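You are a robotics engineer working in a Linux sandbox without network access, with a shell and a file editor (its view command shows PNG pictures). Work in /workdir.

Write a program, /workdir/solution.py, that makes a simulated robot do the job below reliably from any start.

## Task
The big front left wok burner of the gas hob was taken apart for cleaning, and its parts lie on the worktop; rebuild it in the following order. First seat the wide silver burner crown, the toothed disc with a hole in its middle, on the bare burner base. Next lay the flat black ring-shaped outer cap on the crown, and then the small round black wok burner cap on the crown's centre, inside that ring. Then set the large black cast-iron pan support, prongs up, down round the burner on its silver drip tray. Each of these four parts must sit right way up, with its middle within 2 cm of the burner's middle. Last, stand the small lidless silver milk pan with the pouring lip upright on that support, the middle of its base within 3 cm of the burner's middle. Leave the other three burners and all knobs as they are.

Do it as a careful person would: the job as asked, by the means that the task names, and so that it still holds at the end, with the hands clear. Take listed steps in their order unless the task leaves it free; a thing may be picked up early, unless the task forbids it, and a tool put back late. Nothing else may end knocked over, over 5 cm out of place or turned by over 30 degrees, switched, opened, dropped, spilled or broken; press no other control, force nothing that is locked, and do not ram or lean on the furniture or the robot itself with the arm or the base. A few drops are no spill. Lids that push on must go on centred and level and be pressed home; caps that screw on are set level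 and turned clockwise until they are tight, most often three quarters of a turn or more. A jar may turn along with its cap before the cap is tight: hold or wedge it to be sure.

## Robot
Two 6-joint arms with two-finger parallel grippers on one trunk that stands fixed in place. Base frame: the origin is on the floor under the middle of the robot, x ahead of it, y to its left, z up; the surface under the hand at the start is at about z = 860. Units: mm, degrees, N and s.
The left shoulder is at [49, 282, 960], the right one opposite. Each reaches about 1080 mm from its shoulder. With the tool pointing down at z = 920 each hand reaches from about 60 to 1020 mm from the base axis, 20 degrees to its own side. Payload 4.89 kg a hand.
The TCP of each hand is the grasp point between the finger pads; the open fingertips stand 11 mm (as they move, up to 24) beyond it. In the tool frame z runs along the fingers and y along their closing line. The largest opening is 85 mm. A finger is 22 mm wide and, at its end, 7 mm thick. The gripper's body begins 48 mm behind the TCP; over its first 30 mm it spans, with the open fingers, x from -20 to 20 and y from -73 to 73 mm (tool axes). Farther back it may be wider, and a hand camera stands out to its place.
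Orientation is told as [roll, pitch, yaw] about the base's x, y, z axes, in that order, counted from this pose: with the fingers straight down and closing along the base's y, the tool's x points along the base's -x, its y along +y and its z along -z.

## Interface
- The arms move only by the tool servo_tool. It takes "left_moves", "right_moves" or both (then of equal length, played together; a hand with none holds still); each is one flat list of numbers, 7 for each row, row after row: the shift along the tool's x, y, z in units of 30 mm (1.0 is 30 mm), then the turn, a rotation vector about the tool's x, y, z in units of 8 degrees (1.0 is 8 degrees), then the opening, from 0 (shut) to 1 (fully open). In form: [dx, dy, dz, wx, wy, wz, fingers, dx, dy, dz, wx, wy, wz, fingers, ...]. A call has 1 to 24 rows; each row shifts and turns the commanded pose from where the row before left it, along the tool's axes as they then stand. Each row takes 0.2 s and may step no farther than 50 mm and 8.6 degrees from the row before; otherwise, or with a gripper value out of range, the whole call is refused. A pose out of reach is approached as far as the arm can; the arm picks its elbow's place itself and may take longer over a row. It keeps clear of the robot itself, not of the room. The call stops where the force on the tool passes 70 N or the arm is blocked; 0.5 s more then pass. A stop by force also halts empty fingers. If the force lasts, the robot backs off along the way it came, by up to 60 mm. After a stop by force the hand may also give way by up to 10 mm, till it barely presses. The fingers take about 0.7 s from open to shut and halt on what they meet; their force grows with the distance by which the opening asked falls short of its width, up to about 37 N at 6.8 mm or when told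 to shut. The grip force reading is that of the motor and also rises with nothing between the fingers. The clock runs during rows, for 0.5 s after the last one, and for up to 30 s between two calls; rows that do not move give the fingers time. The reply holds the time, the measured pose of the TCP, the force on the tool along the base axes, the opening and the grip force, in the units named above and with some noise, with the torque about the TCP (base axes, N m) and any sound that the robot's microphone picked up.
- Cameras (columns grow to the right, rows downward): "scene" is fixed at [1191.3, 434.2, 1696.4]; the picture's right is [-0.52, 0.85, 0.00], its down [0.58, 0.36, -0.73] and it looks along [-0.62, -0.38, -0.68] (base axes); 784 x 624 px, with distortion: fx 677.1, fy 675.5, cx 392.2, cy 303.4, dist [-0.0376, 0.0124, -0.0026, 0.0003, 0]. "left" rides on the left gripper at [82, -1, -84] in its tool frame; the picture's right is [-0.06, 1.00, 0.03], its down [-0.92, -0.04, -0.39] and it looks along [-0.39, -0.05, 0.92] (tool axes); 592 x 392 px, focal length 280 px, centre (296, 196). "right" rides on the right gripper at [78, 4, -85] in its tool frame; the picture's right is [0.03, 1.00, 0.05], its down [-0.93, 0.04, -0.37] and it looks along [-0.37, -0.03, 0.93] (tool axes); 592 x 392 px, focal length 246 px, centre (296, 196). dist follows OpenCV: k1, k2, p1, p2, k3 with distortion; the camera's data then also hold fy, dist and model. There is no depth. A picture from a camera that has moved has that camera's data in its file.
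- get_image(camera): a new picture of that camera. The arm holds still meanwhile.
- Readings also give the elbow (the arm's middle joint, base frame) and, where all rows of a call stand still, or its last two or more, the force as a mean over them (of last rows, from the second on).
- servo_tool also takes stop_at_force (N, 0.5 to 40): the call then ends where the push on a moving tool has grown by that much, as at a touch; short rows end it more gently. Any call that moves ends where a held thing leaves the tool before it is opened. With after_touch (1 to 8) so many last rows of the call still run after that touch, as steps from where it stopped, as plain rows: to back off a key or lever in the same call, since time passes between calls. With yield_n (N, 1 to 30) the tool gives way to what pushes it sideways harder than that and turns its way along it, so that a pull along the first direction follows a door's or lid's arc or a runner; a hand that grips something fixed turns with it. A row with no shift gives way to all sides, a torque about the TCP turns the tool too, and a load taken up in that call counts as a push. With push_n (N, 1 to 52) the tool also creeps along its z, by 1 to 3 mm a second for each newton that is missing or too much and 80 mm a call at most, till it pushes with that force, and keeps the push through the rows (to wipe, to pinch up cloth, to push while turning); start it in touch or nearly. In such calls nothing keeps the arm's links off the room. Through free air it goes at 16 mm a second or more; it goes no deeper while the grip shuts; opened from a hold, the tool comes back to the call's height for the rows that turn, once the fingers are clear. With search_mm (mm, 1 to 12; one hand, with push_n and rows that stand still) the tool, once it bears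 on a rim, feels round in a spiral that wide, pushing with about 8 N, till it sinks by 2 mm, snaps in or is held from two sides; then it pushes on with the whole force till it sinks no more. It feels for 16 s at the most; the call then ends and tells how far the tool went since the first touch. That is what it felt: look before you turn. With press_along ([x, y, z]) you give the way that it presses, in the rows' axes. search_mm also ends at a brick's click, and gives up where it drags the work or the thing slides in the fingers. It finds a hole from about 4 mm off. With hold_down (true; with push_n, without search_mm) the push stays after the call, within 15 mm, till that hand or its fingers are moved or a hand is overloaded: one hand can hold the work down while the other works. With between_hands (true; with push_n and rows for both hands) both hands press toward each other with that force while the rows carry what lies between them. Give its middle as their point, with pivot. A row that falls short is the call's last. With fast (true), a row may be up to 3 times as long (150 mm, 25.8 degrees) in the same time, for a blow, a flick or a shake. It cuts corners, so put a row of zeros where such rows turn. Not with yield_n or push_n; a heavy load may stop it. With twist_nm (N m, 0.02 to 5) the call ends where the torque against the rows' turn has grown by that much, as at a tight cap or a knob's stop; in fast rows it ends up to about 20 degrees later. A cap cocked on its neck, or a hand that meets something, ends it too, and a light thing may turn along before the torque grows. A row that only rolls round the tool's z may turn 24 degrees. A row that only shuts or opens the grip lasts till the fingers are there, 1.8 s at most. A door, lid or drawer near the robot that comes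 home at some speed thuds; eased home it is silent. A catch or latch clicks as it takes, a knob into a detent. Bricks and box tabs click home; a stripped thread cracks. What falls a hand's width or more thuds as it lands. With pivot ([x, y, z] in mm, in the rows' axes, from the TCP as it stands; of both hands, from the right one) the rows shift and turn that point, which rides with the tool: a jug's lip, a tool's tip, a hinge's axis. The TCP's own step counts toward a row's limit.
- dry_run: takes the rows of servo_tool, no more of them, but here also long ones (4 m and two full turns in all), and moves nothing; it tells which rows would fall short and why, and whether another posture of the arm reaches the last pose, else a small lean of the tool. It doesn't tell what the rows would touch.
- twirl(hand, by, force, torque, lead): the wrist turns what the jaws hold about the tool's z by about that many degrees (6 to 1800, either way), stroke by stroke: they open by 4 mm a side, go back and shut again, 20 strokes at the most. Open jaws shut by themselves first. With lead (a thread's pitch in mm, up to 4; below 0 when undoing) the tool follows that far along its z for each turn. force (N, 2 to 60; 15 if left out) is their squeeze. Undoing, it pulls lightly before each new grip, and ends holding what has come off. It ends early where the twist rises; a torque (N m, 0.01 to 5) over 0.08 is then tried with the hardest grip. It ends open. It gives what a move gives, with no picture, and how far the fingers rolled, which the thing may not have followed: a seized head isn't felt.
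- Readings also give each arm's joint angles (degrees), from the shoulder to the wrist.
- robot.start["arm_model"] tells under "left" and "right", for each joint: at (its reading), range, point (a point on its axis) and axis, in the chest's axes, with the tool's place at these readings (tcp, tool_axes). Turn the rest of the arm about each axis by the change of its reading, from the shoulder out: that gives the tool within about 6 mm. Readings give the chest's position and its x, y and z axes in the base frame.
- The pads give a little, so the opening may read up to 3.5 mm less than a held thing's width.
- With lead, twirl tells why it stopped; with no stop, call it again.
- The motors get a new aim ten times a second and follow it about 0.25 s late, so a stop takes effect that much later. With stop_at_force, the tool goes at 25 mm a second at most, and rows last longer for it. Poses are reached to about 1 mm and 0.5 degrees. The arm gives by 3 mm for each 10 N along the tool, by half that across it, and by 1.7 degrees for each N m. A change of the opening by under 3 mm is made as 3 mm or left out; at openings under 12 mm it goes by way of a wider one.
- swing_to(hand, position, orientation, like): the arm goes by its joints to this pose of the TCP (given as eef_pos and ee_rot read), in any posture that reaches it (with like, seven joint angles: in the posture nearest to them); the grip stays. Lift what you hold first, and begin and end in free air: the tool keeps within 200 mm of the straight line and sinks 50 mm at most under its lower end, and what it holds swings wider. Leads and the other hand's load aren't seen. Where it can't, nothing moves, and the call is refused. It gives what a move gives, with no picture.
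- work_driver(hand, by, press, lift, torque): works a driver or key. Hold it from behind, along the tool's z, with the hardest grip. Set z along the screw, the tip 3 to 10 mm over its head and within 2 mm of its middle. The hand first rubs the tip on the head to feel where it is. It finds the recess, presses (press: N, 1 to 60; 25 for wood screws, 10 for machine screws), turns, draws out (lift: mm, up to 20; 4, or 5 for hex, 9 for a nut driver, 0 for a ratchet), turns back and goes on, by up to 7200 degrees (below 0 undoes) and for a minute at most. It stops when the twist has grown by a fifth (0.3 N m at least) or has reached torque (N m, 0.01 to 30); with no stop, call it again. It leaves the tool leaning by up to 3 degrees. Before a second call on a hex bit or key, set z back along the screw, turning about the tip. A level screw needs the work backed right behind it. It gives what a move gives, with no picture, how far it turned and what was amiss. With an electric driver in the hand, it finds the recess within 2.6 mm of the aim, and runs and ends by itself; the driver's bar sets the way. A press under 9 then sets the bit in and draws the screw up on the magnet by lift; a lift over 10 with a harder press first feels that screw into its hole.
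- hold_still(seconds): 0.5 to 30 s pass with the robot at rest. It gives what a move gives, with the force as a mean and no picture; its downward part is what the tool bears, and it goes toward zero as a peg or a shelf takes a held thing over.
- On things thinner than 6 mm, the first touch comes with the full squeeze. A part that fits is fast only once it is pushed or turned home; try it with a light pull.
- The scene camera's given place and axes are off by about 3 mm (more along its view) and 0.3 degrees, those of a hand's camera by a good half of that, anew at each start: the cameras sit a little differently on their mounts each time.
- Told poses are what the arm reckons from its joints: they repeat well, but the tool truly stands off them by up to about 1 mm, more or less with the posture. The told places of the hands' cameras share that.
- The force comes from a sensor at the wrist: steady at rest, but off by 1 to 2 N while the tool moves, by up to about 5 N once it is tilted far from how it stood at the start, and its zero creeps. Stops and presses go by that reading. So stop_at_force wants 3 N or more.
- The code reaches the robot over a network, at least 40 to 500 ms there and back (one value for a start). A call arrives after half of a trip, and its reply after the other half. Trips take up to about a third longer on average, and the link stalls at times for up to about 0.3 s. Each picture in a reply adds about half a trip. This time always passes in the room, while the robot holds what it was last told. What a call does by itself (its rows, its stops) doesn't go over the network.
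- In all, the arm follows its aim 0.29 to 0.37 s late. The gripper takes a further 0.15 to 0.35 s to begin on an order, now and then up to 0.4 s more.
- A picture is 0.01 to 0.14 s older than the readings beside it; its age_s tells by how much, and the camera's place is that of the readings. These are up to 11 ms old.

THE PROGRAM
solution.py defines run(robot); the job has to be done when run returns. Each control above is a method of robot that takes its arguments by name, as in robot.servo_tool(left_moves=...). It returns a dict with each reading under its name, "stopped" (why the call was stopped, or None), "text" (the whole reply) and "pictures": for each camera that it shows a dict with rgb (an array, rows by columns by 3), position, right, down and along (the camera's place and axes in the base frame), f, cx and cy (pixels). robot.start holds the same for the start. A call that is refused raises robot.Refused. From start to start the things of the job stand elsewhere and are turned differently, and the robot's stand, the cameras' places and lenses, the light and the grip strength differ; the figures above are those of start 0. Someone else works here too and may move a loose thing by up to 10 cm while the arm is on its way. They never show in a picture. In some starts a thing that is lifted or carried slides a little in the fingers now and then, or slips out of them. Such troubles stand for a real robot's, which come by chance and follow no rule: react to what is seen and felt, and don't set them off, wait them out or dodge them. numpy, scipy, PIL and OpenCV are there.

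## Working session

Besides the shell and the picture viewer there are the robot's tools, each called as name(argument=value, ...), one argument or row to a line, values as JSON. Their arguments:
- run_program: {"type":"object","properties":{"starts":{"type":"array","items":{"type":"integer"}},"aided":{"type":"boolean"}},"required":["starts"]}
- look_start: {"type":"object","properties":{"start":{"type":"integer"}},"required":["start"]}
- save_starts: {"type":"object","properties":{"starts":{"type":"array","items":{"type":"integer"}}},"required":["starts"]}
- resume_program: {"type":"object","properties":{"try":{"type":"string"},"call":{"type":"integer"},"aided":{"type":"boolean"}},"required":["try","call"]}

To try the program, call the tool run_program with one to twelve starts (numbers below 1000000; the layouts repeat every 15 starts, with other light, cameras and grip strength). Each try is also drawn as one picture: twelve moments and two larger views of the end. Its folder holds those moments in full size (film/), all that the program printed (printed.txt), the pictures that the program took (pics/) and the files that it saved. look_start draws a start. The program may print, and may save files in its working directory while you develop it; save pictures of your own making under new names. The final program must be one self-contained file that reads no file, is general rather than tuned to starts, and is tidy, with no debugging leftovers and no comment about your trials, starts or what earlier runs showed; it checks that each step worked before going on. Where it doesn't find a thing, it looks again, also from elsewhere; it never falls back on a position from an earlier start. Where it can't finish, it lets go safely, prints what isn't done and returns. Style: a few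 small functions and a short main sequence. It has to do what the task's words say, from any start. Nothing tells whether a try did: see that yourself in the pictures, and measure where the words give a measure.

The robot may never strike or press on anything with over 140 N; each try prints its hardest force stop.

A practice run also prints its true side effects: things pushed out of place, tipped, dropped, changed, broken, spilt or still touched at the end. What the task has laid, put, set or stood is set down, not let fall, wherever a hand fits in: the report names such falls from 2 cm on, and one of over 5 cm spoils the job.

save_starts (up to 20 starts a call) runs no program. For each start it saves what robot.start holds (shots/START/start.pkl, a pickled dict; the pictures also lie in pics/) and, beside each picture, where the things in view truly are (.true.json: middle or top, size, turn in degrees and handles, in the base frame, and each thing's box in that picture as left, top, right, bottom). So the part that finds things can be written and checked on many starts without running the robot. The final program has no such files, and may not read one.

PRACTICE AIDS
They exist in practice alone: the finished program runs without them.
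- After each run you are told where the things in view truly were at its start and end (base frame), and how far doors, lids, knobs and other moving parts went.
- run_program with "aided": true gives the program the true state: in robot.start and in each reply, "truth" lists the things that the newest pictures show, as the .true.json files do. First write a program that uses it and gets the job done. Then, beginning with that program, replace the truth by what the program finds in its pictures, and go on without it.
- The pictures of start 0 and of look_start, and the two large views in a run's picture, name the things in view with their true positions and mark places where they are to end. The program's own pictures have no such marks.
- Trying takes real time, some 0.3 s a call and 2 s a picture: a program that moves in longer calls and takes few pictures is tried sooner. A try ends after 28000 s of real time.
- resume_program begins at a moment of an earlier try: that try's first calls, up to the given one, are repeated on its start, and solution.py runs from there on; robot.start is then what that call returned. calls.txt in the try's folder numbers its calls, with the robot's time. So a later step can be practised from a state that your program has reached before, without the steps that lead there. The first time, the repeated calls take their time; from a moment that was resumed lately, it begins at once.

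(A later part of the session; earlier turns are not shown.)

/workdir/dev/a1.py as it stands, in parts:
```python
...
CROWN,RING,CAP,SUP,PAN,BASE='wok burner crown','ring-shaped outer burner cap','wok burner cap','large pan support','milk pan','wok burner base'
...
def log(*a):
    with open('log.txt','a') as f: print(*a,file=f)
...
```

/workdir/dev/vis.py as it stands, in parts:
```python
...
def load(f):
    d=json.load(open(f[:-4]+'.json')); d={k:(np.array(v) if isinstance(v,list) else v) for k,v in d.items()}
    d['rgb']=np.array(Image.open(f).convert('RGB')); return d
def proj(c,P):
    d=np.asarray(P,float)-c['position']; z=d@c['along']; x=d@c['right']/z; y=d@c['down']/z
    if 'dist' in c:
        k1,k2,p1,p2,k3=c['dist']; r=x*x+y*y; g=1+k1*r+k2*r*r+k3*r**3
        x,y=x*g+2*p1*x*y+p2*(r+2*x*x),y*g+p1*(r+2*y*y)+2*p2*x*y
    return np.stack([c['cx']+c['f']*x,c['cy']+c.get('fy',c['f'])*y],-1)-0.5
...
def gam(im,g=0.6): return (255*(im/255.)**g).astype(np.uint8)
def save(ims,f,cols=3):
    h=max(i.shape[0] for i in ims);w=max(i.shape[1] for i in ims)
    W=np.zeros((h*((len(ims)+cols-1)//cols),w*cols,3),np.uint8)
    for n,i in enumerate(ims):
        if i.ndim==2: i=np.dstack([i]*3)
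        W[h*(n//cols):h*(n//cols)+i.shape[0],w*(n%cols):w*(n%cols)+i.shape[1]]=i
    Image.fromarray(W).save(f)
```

```bash
cd /workdir
for s in 0 1 2 3 4 5 6 7 8 9 10 12; do grep -h "RESULT" runs/006_start$s/log.txt | sed "s/RESULT//; s/\$/ s$s/" ; done | sort -s -k1,2 | tr -s ' ' | sed 's/\. / /g; s/\.\]/]/g'; grep -B2 "LOST" runs/006_start*/log.txt | grep -v STOP | sed 's/runs.006_start//; s/log.txt//; s/F \[[^]]*\]//' | tr -s ' '
```

```text
 an support lean 0 off [-2 2] touch dz 14.2 end [-3 2 1.2] tilt 1 s0
 an support lean 0 off [-1 0] touch dz 0.2 end [-1 1 -0.8] tilt 0 s1
 an support lean 0 off [-2 -2] touch dz 6.2 end [-2 0 -0.8] tilt 0 s2
 an support lean 0 off [ 1 -2] touch dz 23.2 end [ 1 -2 19.2] tilt 11 s3
 an support lean 0 off [ 0 -1] touch dz 7.2 end [-1 0 0.2] tilt 0 s4
 an support lean 0 off [ 1 -1] touch dz 5.2 end [0 0 0.2] tilt 0 s5
 an support lean 0 off [-4 2] touch dz 16.2 end [-4 4 3.2] tilt 2 s6
 an support lean 0 off [ 1 -4] touch dz 6.2 end [ 2 -3 1.2] tilt 1 s7
 an support lean 0 off [-2 -1] touch dz 7.2 end [-3 0 2.2] tilt 1 s8
 an support lean 0 off [0 1] touch dz 6.2 end [1 1 0.2] tilt 0 s9
 an support lean 0 off [ 3 -1] touch dz 8.2 end [4 0 1.2] tilt 1 s10
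 an support lean 0 off [ 3 -1] touch dz 8.2 end [ 4 -1 7.2] tilt 4 s12
 burner cap lean 0 off [ 2 -1] touch dz 13.9 end [ 2 -2 10.9] tilt 5 s0
 burner cap lean 10 off [-1 -2] touch dz 10.0 end [-1 -1 6] tilt 9 s0
 burner cap lean 0 off [ 0 -3] touch dz 12.9 end [ 0 -3 10.9] tilt 5 s1
 burner cap lean 0 off [1 0] touch dz 12.0 end [ 63 223 -70] tilt 0 s1
 burner cap lean 0 off [1 3] touch dz 12.9 end [1 3 9.9] tilt 6 s2
 burner cap lean 5 off [0 0] touch dz 13.0 end [-2 0 3] tilt 3 s2
 burner cap lean 0 off [2 0] touch dz 13.9 end [ 3 -1 9.9] tilt 9 s3
 burner cap lean 0 off [0 1] touch dz 12.0 end [109 7 -13] tilt 27 s3
 burner cap lean 0 off [ 3 -2] touch dz 11.9 end [ 3 -2 7.9] tilt 8 s4
 burner cap lean 0 off [-1 0] touch dz 7.0 end [-1 0 1] tilt 0 s4
 burner cap lean 0 off [ 0 -3] touch dz 11.9 end [ 0 -4 7.9] tilt 8 s5
 burner cap lean 5 off [1 0] touch dz 12.0 end [0 1 1] tilt 0 s5
 burner cap lean 0 off [ 0 -3] touch dz 11.9 end [ 2 -5 8.9] tilt 11 s6
 burner cap lean 0 off [2 2] touch dz 14.0 end [0 1 3] tilt 3 s6
 burner cap lean 0 off [0 1] touch dz 6.9 end [ 0 1 -0.1] tilt 0 s7
 burner cap lean 0 off [-2 1] touch dz 5.0 end [-2 1 3] tilt 5 s7
 burner cap lean 0 off [-2 2] touch dz 11.9 end [-1 2 6.9] tilt 8 s8
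 burner cap lean 10 off [-2 0] touch dz 6.0 end [-2 0 4] tilt 6 s8
 burner cap lean 0 off [0 0] touch dz 11.9 end [-1 -2 2.9] tilt 3 s9
 burner cap lean 5 off [-1 0] touch dz 6.0 end [-1 0 3] tilt 3 s9
 burner cap lean 4 off [-3 2] touch dz 12.9 end [-3 1 9.9] tilt 7 s10
 burner cap lean 15 off [0 0] touch dz 9.0 end [0 0 3] tilt 3 s10
 burner cap lean 0 off [2 2] touch dz 13.9 end [8 6 9.9] tilt 11 s12
 burner cap lean 15 off [-82 -93] touch dz -6.0 end [-76 -87 -25] tilt 0 s12
 milk pan lean -38 off [3.6 3.4] touch dz 2.3 end [3.6 3.4 2.3] tilt 1 s0
 milk pan lean -38 off [-0.4 0.3] touch dz -0.7 end [ 0.6 1.3 -0.7] tilt 0 s1
 milk pan lean -38 off [-3.8 2.3] touch dz -0.7 end [-3.8 2.3 -0.7] tilt 0 s2
 milk pan lean -38 off [4.8 2.6] touch dz 15.3 end [-315.8 -102.8 -113.7] tilt 0 s3
 milk pan lean -38 off [0.2 1.3] touch dz 0.3 end [-1.1 1.6 0.3] tilt 0 s4
 milk pan lean -38 off [5.9 0.3] touch dz -0.7 end [4.6 1.4 0.3] tilt 0 s5
 milk pan lean -38 off [-1.4 -0.7] touch dz 4.3 end [-2.5 1 3.3] tilt 2 s6
 milk pan lean -38 off [ 0.8 -1.6] touch dz 1.3 end [ 2 -3.1 0.3] tilt 1 s7
 milk pan lean -38 off [ 0.2 -1.7] touch dz 0.3 end [ 0.2 -2.7 0.3] tilt 1 s8
 milk pan lean -38 off [-0.2 2.4] touch dz 0.3 end [-0.2 2.4 0.3] tilt 0 s9
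 milk pan lean -38 off [-0.8 -0.7] touch dz 2.3 end [ 3.7 -1.3 2.3] tilt 1 s10
 milk pan lean -38 off [-1.2 -0.4] touch dz 3.3 end [-0.2 -0.4 2.3] tilt 4 s12
 rner crown lean 0 off [0 3] touch dz 3.8 end [0 4 2.8] tilt 3 s0
 rner crown lean 0 off [1 3] touch dz 3.8 end [2 4 2.8] tilt 4 s1
 rner crown lean 0 off [-2 -2] touch dz 3.8 end [-2 -2 1.8] tilt 3 s2
 rner crown lean 0 off [1 3] touch dz 3.8 end [2 2 2.8] tilt 3 s3
 rner crown lean 0 off [ 0 -1] touch dz 1.8 end [0 0 0.8] tilt 0 s4
 rner crown lean 0 off [-1 0] touch dz 0.8 end [-1 0 0.8] tilt 0 s5
 rner crown lean 0 off [ 2 -4] touch dz 3.8 end [ 3 -4 2.8] tilt 4 s6
 rner crown lean 0 off [0 1] touch dz 0.8 end [ 1 1 -0.2] tilt 0 s7
 rner crown lean 0 off [-1 1] touch dz 0.8 end [-1 1 -0.2] tilt 0 s8
 rner crown lean 0 off [-1 2] touch dz 3.8 end [-2 2 2.8] tilt 3 s9
 rner crown lean 15 off [-1 -4] touch dz 3.8 end [-1 -4 2.8] tilt 3 s10
 rner crown lean 0 off [1 2] touch dz 4.8 end [1 2 2.8] tilt 3 s12
1/-over 85.0 [536.5 -7.8 997.1] gap 0.0 74.2 | TRUE [618.0, -25.0, 868.0] -16.0 tilt 4
1/:LOST 87.6 [536.4 -7.8 997.1] gap 0.0 74.6 | TRUE [618.0, -25.0, 865.0] -10.0 tilt 0
--
1/-over 108.8 [597.6 -68.1 980.7] gap 0.0 75.2 | TRUE [618.0, -24.0, 868.0] -5.0 tilt 3
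1/:LOST 111.4 [597.6 -68. 980.4] gap 0.0 74.8 | TRUE [619.0, -24.0, 865.0] -3.0 tilt 0
--
1/-over 245.6 [ 675.7 -414.5 1010.3] gap 0.0 67.8 | TRUE [666.0, -384.0, 912.0] -80.0 tilt 0
1/:LOST 248.2 [ 675.7 -414.6 1010.2] gap 0.0 74.7 | TRUE [666.0, -384.0, 912.0] -80.0 tilt 0
--
1/-over 270.3 [ 674.2 -411.4 1057.8] gap 0.0 75.0 | TRUE [671.0, -408.0, 912.0] -83.0 tilt 0
1/:LOST 272.9 [ 674.1 -411.4 1057.5] gap 0.0 74.7 | TRUE [671.0, -408.0, 912.0] -83.0 tilt 0
--
4/-over 108.0 [ 438.6 -218. 993.1] gap 48.3 0.0 | TRUE [430.0, -222.0, 873.0] 65.0 tilt 6
4/:LOST 110.8 [ 438.6 -218.1 993.3] gap 0.0 43.3 | TRUE [424.0, -225.0, 866.0] 64.0 tilt 0
--
5/-over 33.7 [ 550.5 145.3 1006.1] gap 25.7 1.8 | TRUE [547.0, 118.0, 882.0] -49.0 tilt 0
5/:LOST 36.9 [ 550.3 145.2 1005.9] gap 0.0 21.6 | TRUE [547.0, 118.0, 882.0] -49.0 tilt 0
--
5/-over 106.8 [ 770.8 72.4 1002. ] gap 0.0 20.8 | TRUE [737.0, 16.0, 927.0] 140.0 tilt 0
5/:LOST 110.0 [ 771. 72.5 1001.6] gap 0.0 21.6 | TRUE [737.0, 16.0, 927.0] 140.0 tilt 0
--
5/-over 267.0 [ 506.1 -513.1 1061.9] gap 0.0 20.4 | TRUE [514.0, -483.0, 917.0] -110.0 tilt 0
5/:LOST 270.2 [ 506.3 -513.1 1061.9] gap 0.0 21.2 | TRUE [514.0, -483.0, 917.0] -110.0 tilt 0
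--
7/-over 179.1 [ 667.1 -463.7 1047.5] gap 0.0 34.4 | TRUE [665.0, -456.0, 905.0] -67.0 tilt 0
7/:LOST 181.7 [ 667.1 -463.8 1047.4] gap 0.0 33.8 | TRUE [665.0, -456.0, 905.0] -67.0 tilt 0
--
9/-over 66.4 [6.949e+02 9.000e-01 9.843e+02] gap 0.0 20.7 | TRUE [708.0, 22.0, 859.0] -52.0 tilt 2
9/:LOST 69.1 [6.949e+02 9.000e-01 9.845e+02] gap 0.0 20.8 | TRUE [708.0, 22.0, 856.0] -53.0 tilt 4
```

```bash
cd /workdir; cat > /tmp/a.py <<'E'
import numpy as np,glob,json
for s in (1,3,12):
    prev=None
    for f in sorted(glob.glob(f'runs/006_start{s}/v*.npz')):
        d=np.load(f); m=json.loads(str(d['meta'])); t=m['truth']; t=t['things'] if isinstance(t,dict) else t
        T={x['name']:x for x in t}
        row=[(np.array(T[n]['centre'],int).tolist(),int(T[n]['yaw']),T[n]['tilt']) for n in('wok burner crown','ring-shaped outer burner cap') if n in T]
        if row!=prev and row[0][0][0]>800 and row[-1][0][0]>800: print(s,f[-7:-4],m['tag'][:22],d['tcp'].round(),row)
        prev=row
E
python3 /tmp/a.py; grep -A14 "===== wok burner cap" runs/006_start12/log.txt | cut -c1-150 | tail -6;  grep -A18 "===== wok burner cap" runs/006_start1/log.txt | cut -c1-150 | grep "^near\|^down\|^open"
```

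```text
1 036 over ring-shaped outer [853. 241. 997.] [([879, 286, 950], -89, 4), ([877, 281, 974], -1, 0)]
1 037 down ring-shaped outer [856. 242. 987.] [([879, 287, 950], -89, 4), ([879, 283, 965], -1, 1)]
1 038 placed ring-shaped out [ 876.  239. 1079.] [([880, 288, 950], -89, 4), ([879, 283, 963], -1, 5)]
1 046 down wok burner cap [882. 288. 986.] [([880, 288, 950], -89, 4), ([879, 283, 965], -1, 1)]
1 047 placed wok burner cap [ 875.  240. 1080.] [([943, 510, 877], -88, 0), ([942, 511, 882], -5, 0)]
3 020 over ring-shaped outer [836. 244. 992.] [([855, 289, 944], -169, 3), ([852, 289, 970], -140, 1)]
3 021 down ring-shaped outer [841. 244. 982.] [([855, 290, 944], -169, 3), ([857, 289, 960], -140, 3)]
3 022 placed ring-shaped out [ 881.  237. 1073.] [([855, 290, 944], -169, 3), ([858, 288, 956], -139, 9)]
3 029 over wok burner cap [854. 285. 988.] [([855, 290, 944], -170, 3), ([895, 267, 949], -173, 14)]
3 030 down wok burner cap [856. 290. 980.] [([855, 290, 944], -170, 3), ([896, 267, 955], -174, 3)]
3 031 placed wok burner cap [ 881.  238. 1073.] [([922, 345, 936], 160, 8), ([946, 306, 939], 162, 22)]
3 039 down large pan support [844. 362. 986.] [([934, 346, 935], 161, 7), ([959, 307, 945], 163, 8)]
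3 040 placed large pan suppo [ 881.  238. 1073.] [([935, 348, 936], 160, 7), ([960, 308, 942], 164, 11)]
3 047 over milk pan [ 809.  191. 1052.] [([947, 352, 934], 162, 6), ([974, 313, 944], 165, 7)]
3 048 down milk pan [ 814.  195. 1048.] [([947, 352, 935], 162, 6), ([974, 313, 944], 165, 7)]
3 049 placed milk pan [ 792.  148. 1114.] [([947, 352, 935], 162, 6), ([973, 313, 942], 163, 11)]
12 020 over ring-shaped outer [900. 194. 990.] [([936, 167, 943], 81, 3), ([936, 164, 967], -11, 1)]
12 021 down ring-shaped outer [901. 200. 980.] [([936, 167, 943], 81, 3), ([938, 169, 959], -11, 4)]
12 022 placed ring-shaped out [ 857.  146. 1072.] [([937, 168, 943], 81, 3), ([944, 173, 955], -9, 11)]
12 029 over wok burner cap [930. 169. 985.] [([1071, 324, 905], 100, 44), ([1097, 366, 893], 6, 35)]
12 030 down wok burner cap [986. 233. 961.] [([1098, 361, 871], 112, 0), ([1105, 474, 858], 19, 0)]
down 119.8 [986.1 232.7 961.2] F [ 0.   0.1 -1.7] gap 60.1 26.8 | TRUE [989.0, 230.0, 944.0] 66.0 tilt 0
open 121.2 [986.2 232.7 961.3] F [ 0.   0.1 -1.1] gap 70.8 0.1 | TRUE [995.0, 237.0, 925.0] 64.0 tilt 0
RESULT burner cap lean 15 off [-82. -93.] touch dz -6.0 end [-76. -87. -25.] tilt 0
===== large pan support
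plan left (-90, 0, np.float64(476.0), np.int64(160)) tilt 0 [599.  350.  856.2]
at 139.6 [565.1 419.7 905.4] F [ 0.1 -0.3 -0.1] gap 80.3 0.1 | TRUE [599.0, 350.0, 884.0] 161.0 tilt 0
near 178.0 [881.4 288.2 987.8] F [ 0.4  0.5 -1.1] gap 59.7 90.8 | TRUE [881.0, 288.0, 971.0] -90.0 tilt 1
down 179.7 [881.5 288.5 986.3] F [ 0.8  0.3 -0.2] gap 59.7 91.1 | TRUE [881.0, 288.0, 969.0] -90.0 tilt 1
open 181.1 [881.4 288.6 985.1] F [ 0.5  0.2 -0.9] gap 70.0 0.6 | TRUE [927.0, 404.0, 948.0] -93.0 tilt 7
```

```bash
cd /workdir
for s in 1 4 5 7 9; do grep -B5 "LOST" runs/006_start$s/log.txt | grep "^shut\|^lift\|STOP" | sed "s/^/s$s /; s/stopped in//; s/: the.*//" | tr -s ' '; done
cat > dev/data.py <<'E'
import numpy as np,glob,json
def loadv(f):
    d=np.load(f); c={k:(d[k] if d[k].ndim else d[k].item()) for k in d.files}; m=json.loads(c.pop('meta')); t=m.get('truth') or []; t=t['things'] if isinstance(t,dict) else t
    c.update(m); c['T']={x['name']:x for x in t}; c['file']=f; return c
def tags(run):
    return [(f,json.loads(str(np.load(f)['meta']))['tag']) for f in sorted(glob.glob(f'{run}/v*.npz'))]
def pick(run,tag): return [loadv(f) for f,t in tags(run) if t.startswith(tag)]
E
cat > /tmp/a.py <<'E'
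import sys; sys.path.insert(0,'dev')
from vis import *; from data import *
r='runs/006_start7'
ims=[c['rgb'] for c in pick(r,'survey')]+[pick(r,t)[-1]['rgb'] for t in ['over wok burner crown','over ring','over wok burner cap','over large','over milk','placed ring']]
save(ims,'pics/m.png')
E
python3 /tmp/a.py
```

```text
s1 shut 79.8 [460.1 -68.4 887.2] F [0.1 0. 0. ] gap 25.7 93.5 | TRUE [491.0, -33.0, 865.0] 78.0 tilt 0
s1 lift 81.5 [460.5 -67.8 901.9] F [ 0.1 0.2 -1.7] gap 25.7 93.6 | TRUE [492.0, -33.0, 879.0] 78.0 tilt 0
s1 STOP row 4 (left hand)
s1 shut 105.6 [597.2 -68.6 887.4] F [-0.3 -0.5 0.9] gap 22.8 93.0 | TRUE [617.0, -27.0, 865.0] -10.0 tilt 0
s1 lift 107.3 [597.4 -68.2 901.9] F [ 0.1 0.3 -2.1] gap 22.8 93.6 | TRUE [617.0, -26.0, 879.0] -10.0 tilt 0
s1 STOP row 5 (left hand)
s1 shut 242.5 [ 675.4 -414.6 926.5] F [ 1. -1. 1.5] gap 24.8 93.6 | TRUE [667.0, -387.0, 912.0] -79.0 tilt 0
s1 lift 244.2 [ 675.4 -414.3 940.8] F [ 1.3 -0.8 -5.4] gap 24.8 93.7 | TRUE [667.0, -387.0, 926.0] -79.0 tilt 0
s1 STOP row 4 (right hand)
s1 shut 266.7 [ 673.7 -411.4 926.2] F [ 1.4 -0.7 -0.7] gap 24.8 93.8 | TRUE [666.0, -384.0, 912.0] -80.0 tilt 0
s1 lift 268.4 [ 674.2 -411. 941. ] F [ 1.6 -0.8 -5.6] gap 24.8 93.7 | TRUE [666.0, -384.0, 926.0] -80.0 tilt 0
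s1 STOP row 7 (right hand)
s4 shut 104.1 [ 438.9 -218.1 883.5] F [-0.3 -0.1 -1.3] gap 59.5 56.7 | TRUE [440.0, -218.0, 866.0] 66.0 tilt 0
s4 lift 105.8 [ 438.7 -217.9 898.7] F [-0.9 0.2 -0.9] gap 59.5 56.9 | TRUE [439.0, -218.0, 881.0] 66.0 tilt 0
s4 STOP row 6 (left hand)
s5 shut 29.6 [550.3 145. 897.1] F [ 0.3 -0.3 0.3] gap 37.8 27.8 | TRUE [542.0, 112.0, 882.0] -30.0 tilt 0
s5 lift 31.5 [550.1 144.9 911.5] F [-0.1 -0.6 -1.7] gap 37.8 27.8 | TRUE [542.0, 112.0, 896.0] -30.0 tilt 0
s5 STOP row 6 (left hand)
s5 shut 99.6 [588.6 -49. 891.7] F [ 0.3 -0.1 -0.3] gap 22.6 27.2 | TRUE [565.0, -89.0, 870.0] 75.0 tilt 0
s5 lift 101.5 [588.2 -48.5 906.4] F [-0.1 -0.2 -1.4] gap 22.6 28.6 | TRUE [565.0, -89.0, 884.0] 75.0 tilt 0
s5 STOP row 10 (left hand)
s5 shut 262.8 [ 506.7 -513.1 931.2] F [ 0. 0. -3.1] gap 25.0 27.6 | TRUE [513.0, -485.0, 917.0] -110.0 tilt 0
s5 lift 264.7 [ 507.3 -512.8 945.9] F [-0.1 0.6 -7.9] gap 25.0 27.6 | TRUE [514.0, -485.0, 931.0] -110.0 tilt 0
s5 STOP row 7 (right hand)
s7 shut 175.5 [ 666.4 -463.3 918.9] F [0.8 1.9 0.7] gap 25.0 47.3 | TRUE [653.0, -438.0, 905.0] -70.0 tilt 0
s7 lift 177.2 [ 667. -463.8 933.6] F [ 0.6 1.4 -3.8] gap 25.0 47.8 | TRUE [654.0, -438.0, 919.0] -70.0 tilt 0
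s7 STOP row 6 (right hand)
s9 shut 61.4 [608.4 -98.6 874.5] F [ 0.1 0.1 -0.3] gap 25.5 25.8 | TRUE [635.0, -60.0, 853.0] -64.0 tilt 0
s9 lift 63.0 [608.6 -99.1 889.2] F [ 0.2 0.1 -1.4] gap 25.5 25.8 | TRUE [636.0, -60.0, 867.0] -64.0 tilt 0
s9 STOP row 5 (left hand)
```

View /workdir/pics/m.png

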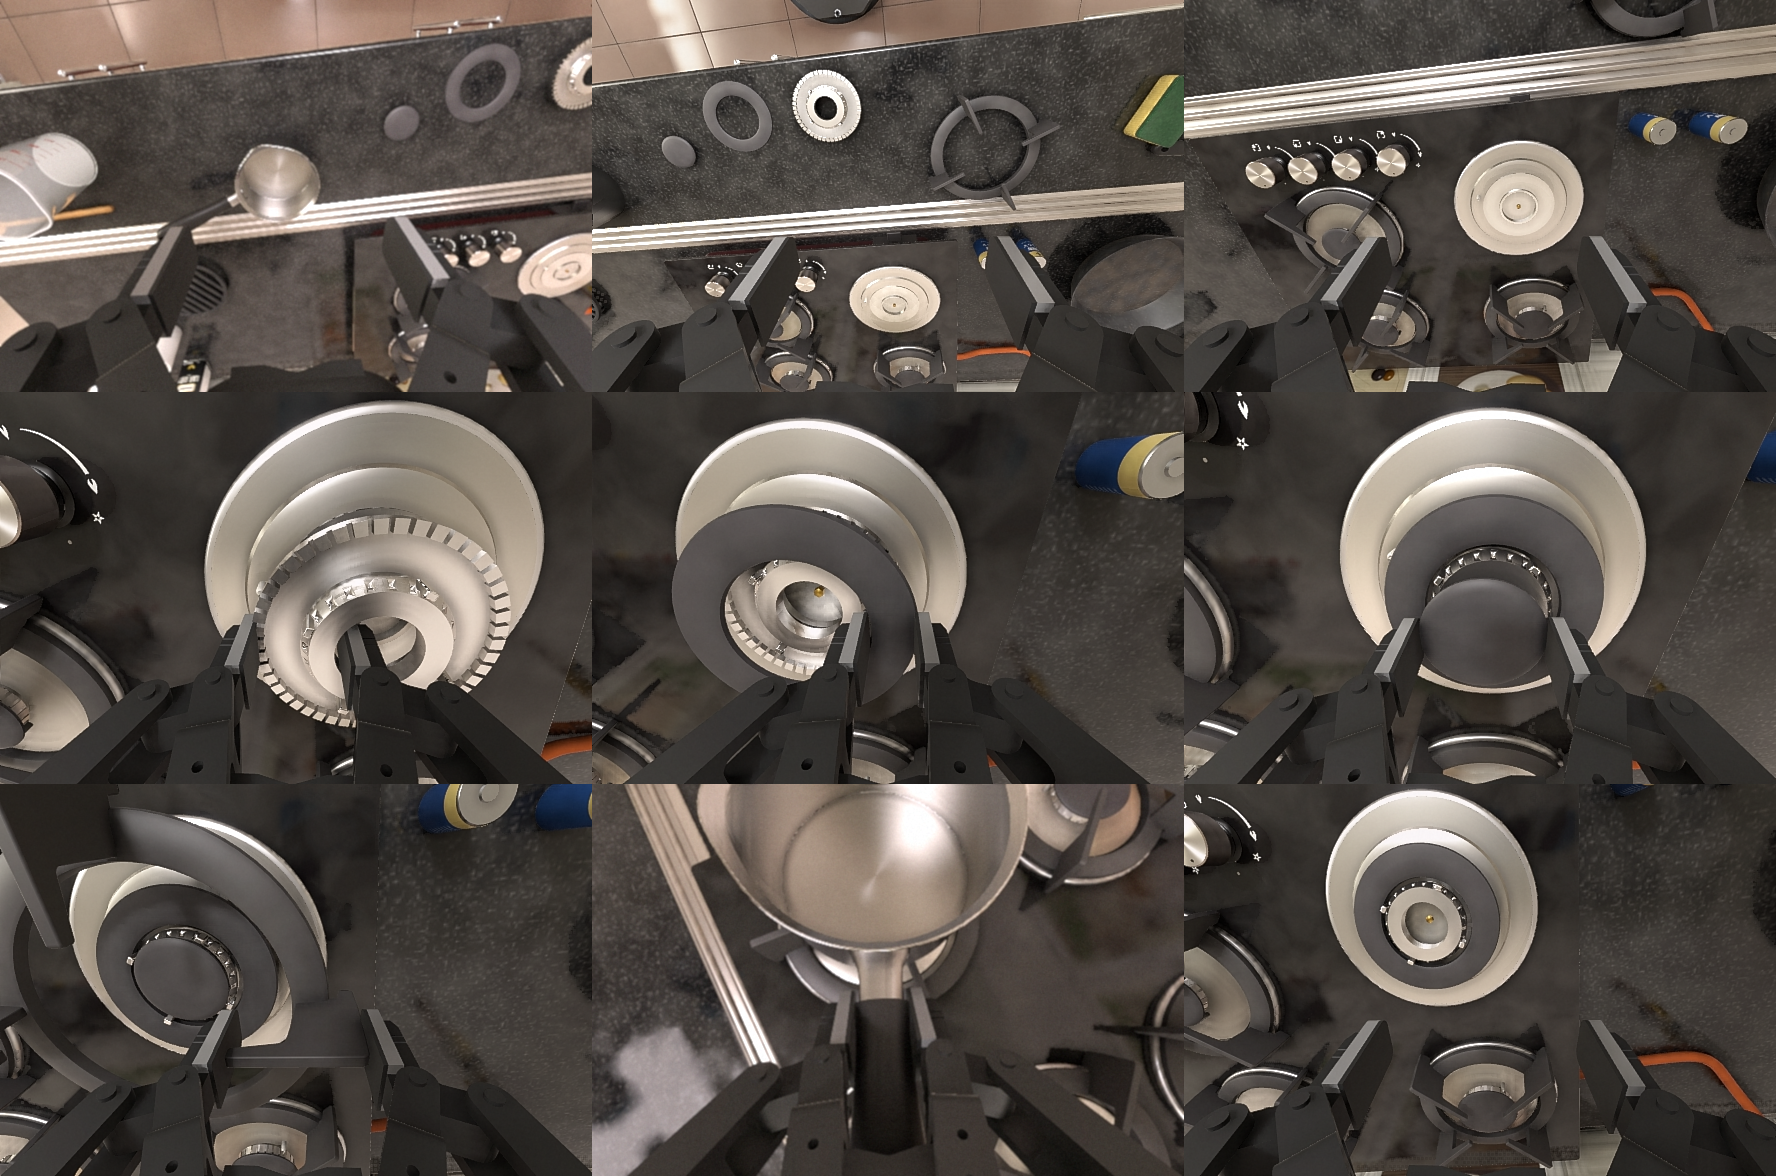

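```bash
cd /workdir
cat > /tmp/a.py <<'E'
import sys; sys.path.insert(0,'dev')
from vis import *; from data import *
from a1 import CROWN,RING,CAP,SUP,PAN,BASE
def crop(c,n,R,g=1):
    t=c['T'][n]; p=np.array(t.get('centre',t.get('top'))); u=proj(c,p); w=R*c['f']/((p-c['position'])@c['along'])
    M=np.array([[w/220,0,u[0]-w],[0,w/220,u[1]-w]])
    return gam(cv2.warpAffine(c['rgb'],M,(440,440),flags=cv2.INTER_CUBIC|cv2.WARP_INVERSE_MAP),g)
r='runs/006_start5'; q='runs/006_start8'
ims=[crop(pick(r,'base')[0],BASE,105),crop(pick(r,'placed wok burner crown')[0],CROWN,70),crop(pick(q,'placed wok burner crown')[0],CROWN,70),crop(pick(r,'down wok burner crown')[-1],CROWN,70),
crop(pick(r,'down ring')[-1],RING,75),crop(pick(r,'placed ring')[-1],RING,70),crop(pick(r,'down wok burner cap')[-1],CAP,50,.7),crop(pick(r,'placed wok burner cap')[-1],CAP,50,.7),
crop(pick(r,'held wok burner cap')[-1],CAP,50,.7),crop(pick(r,'down large')[-1],SUP,100,.7),crop(pick(r,'placed large')[-1],SUP,120,.7),crop(pick(r,'pair milk')[-1],PAN,170,.7)]
save(ims,'pics/m.png',4)
E
python3 /tmp/a.py
```

```text
(no output)
```

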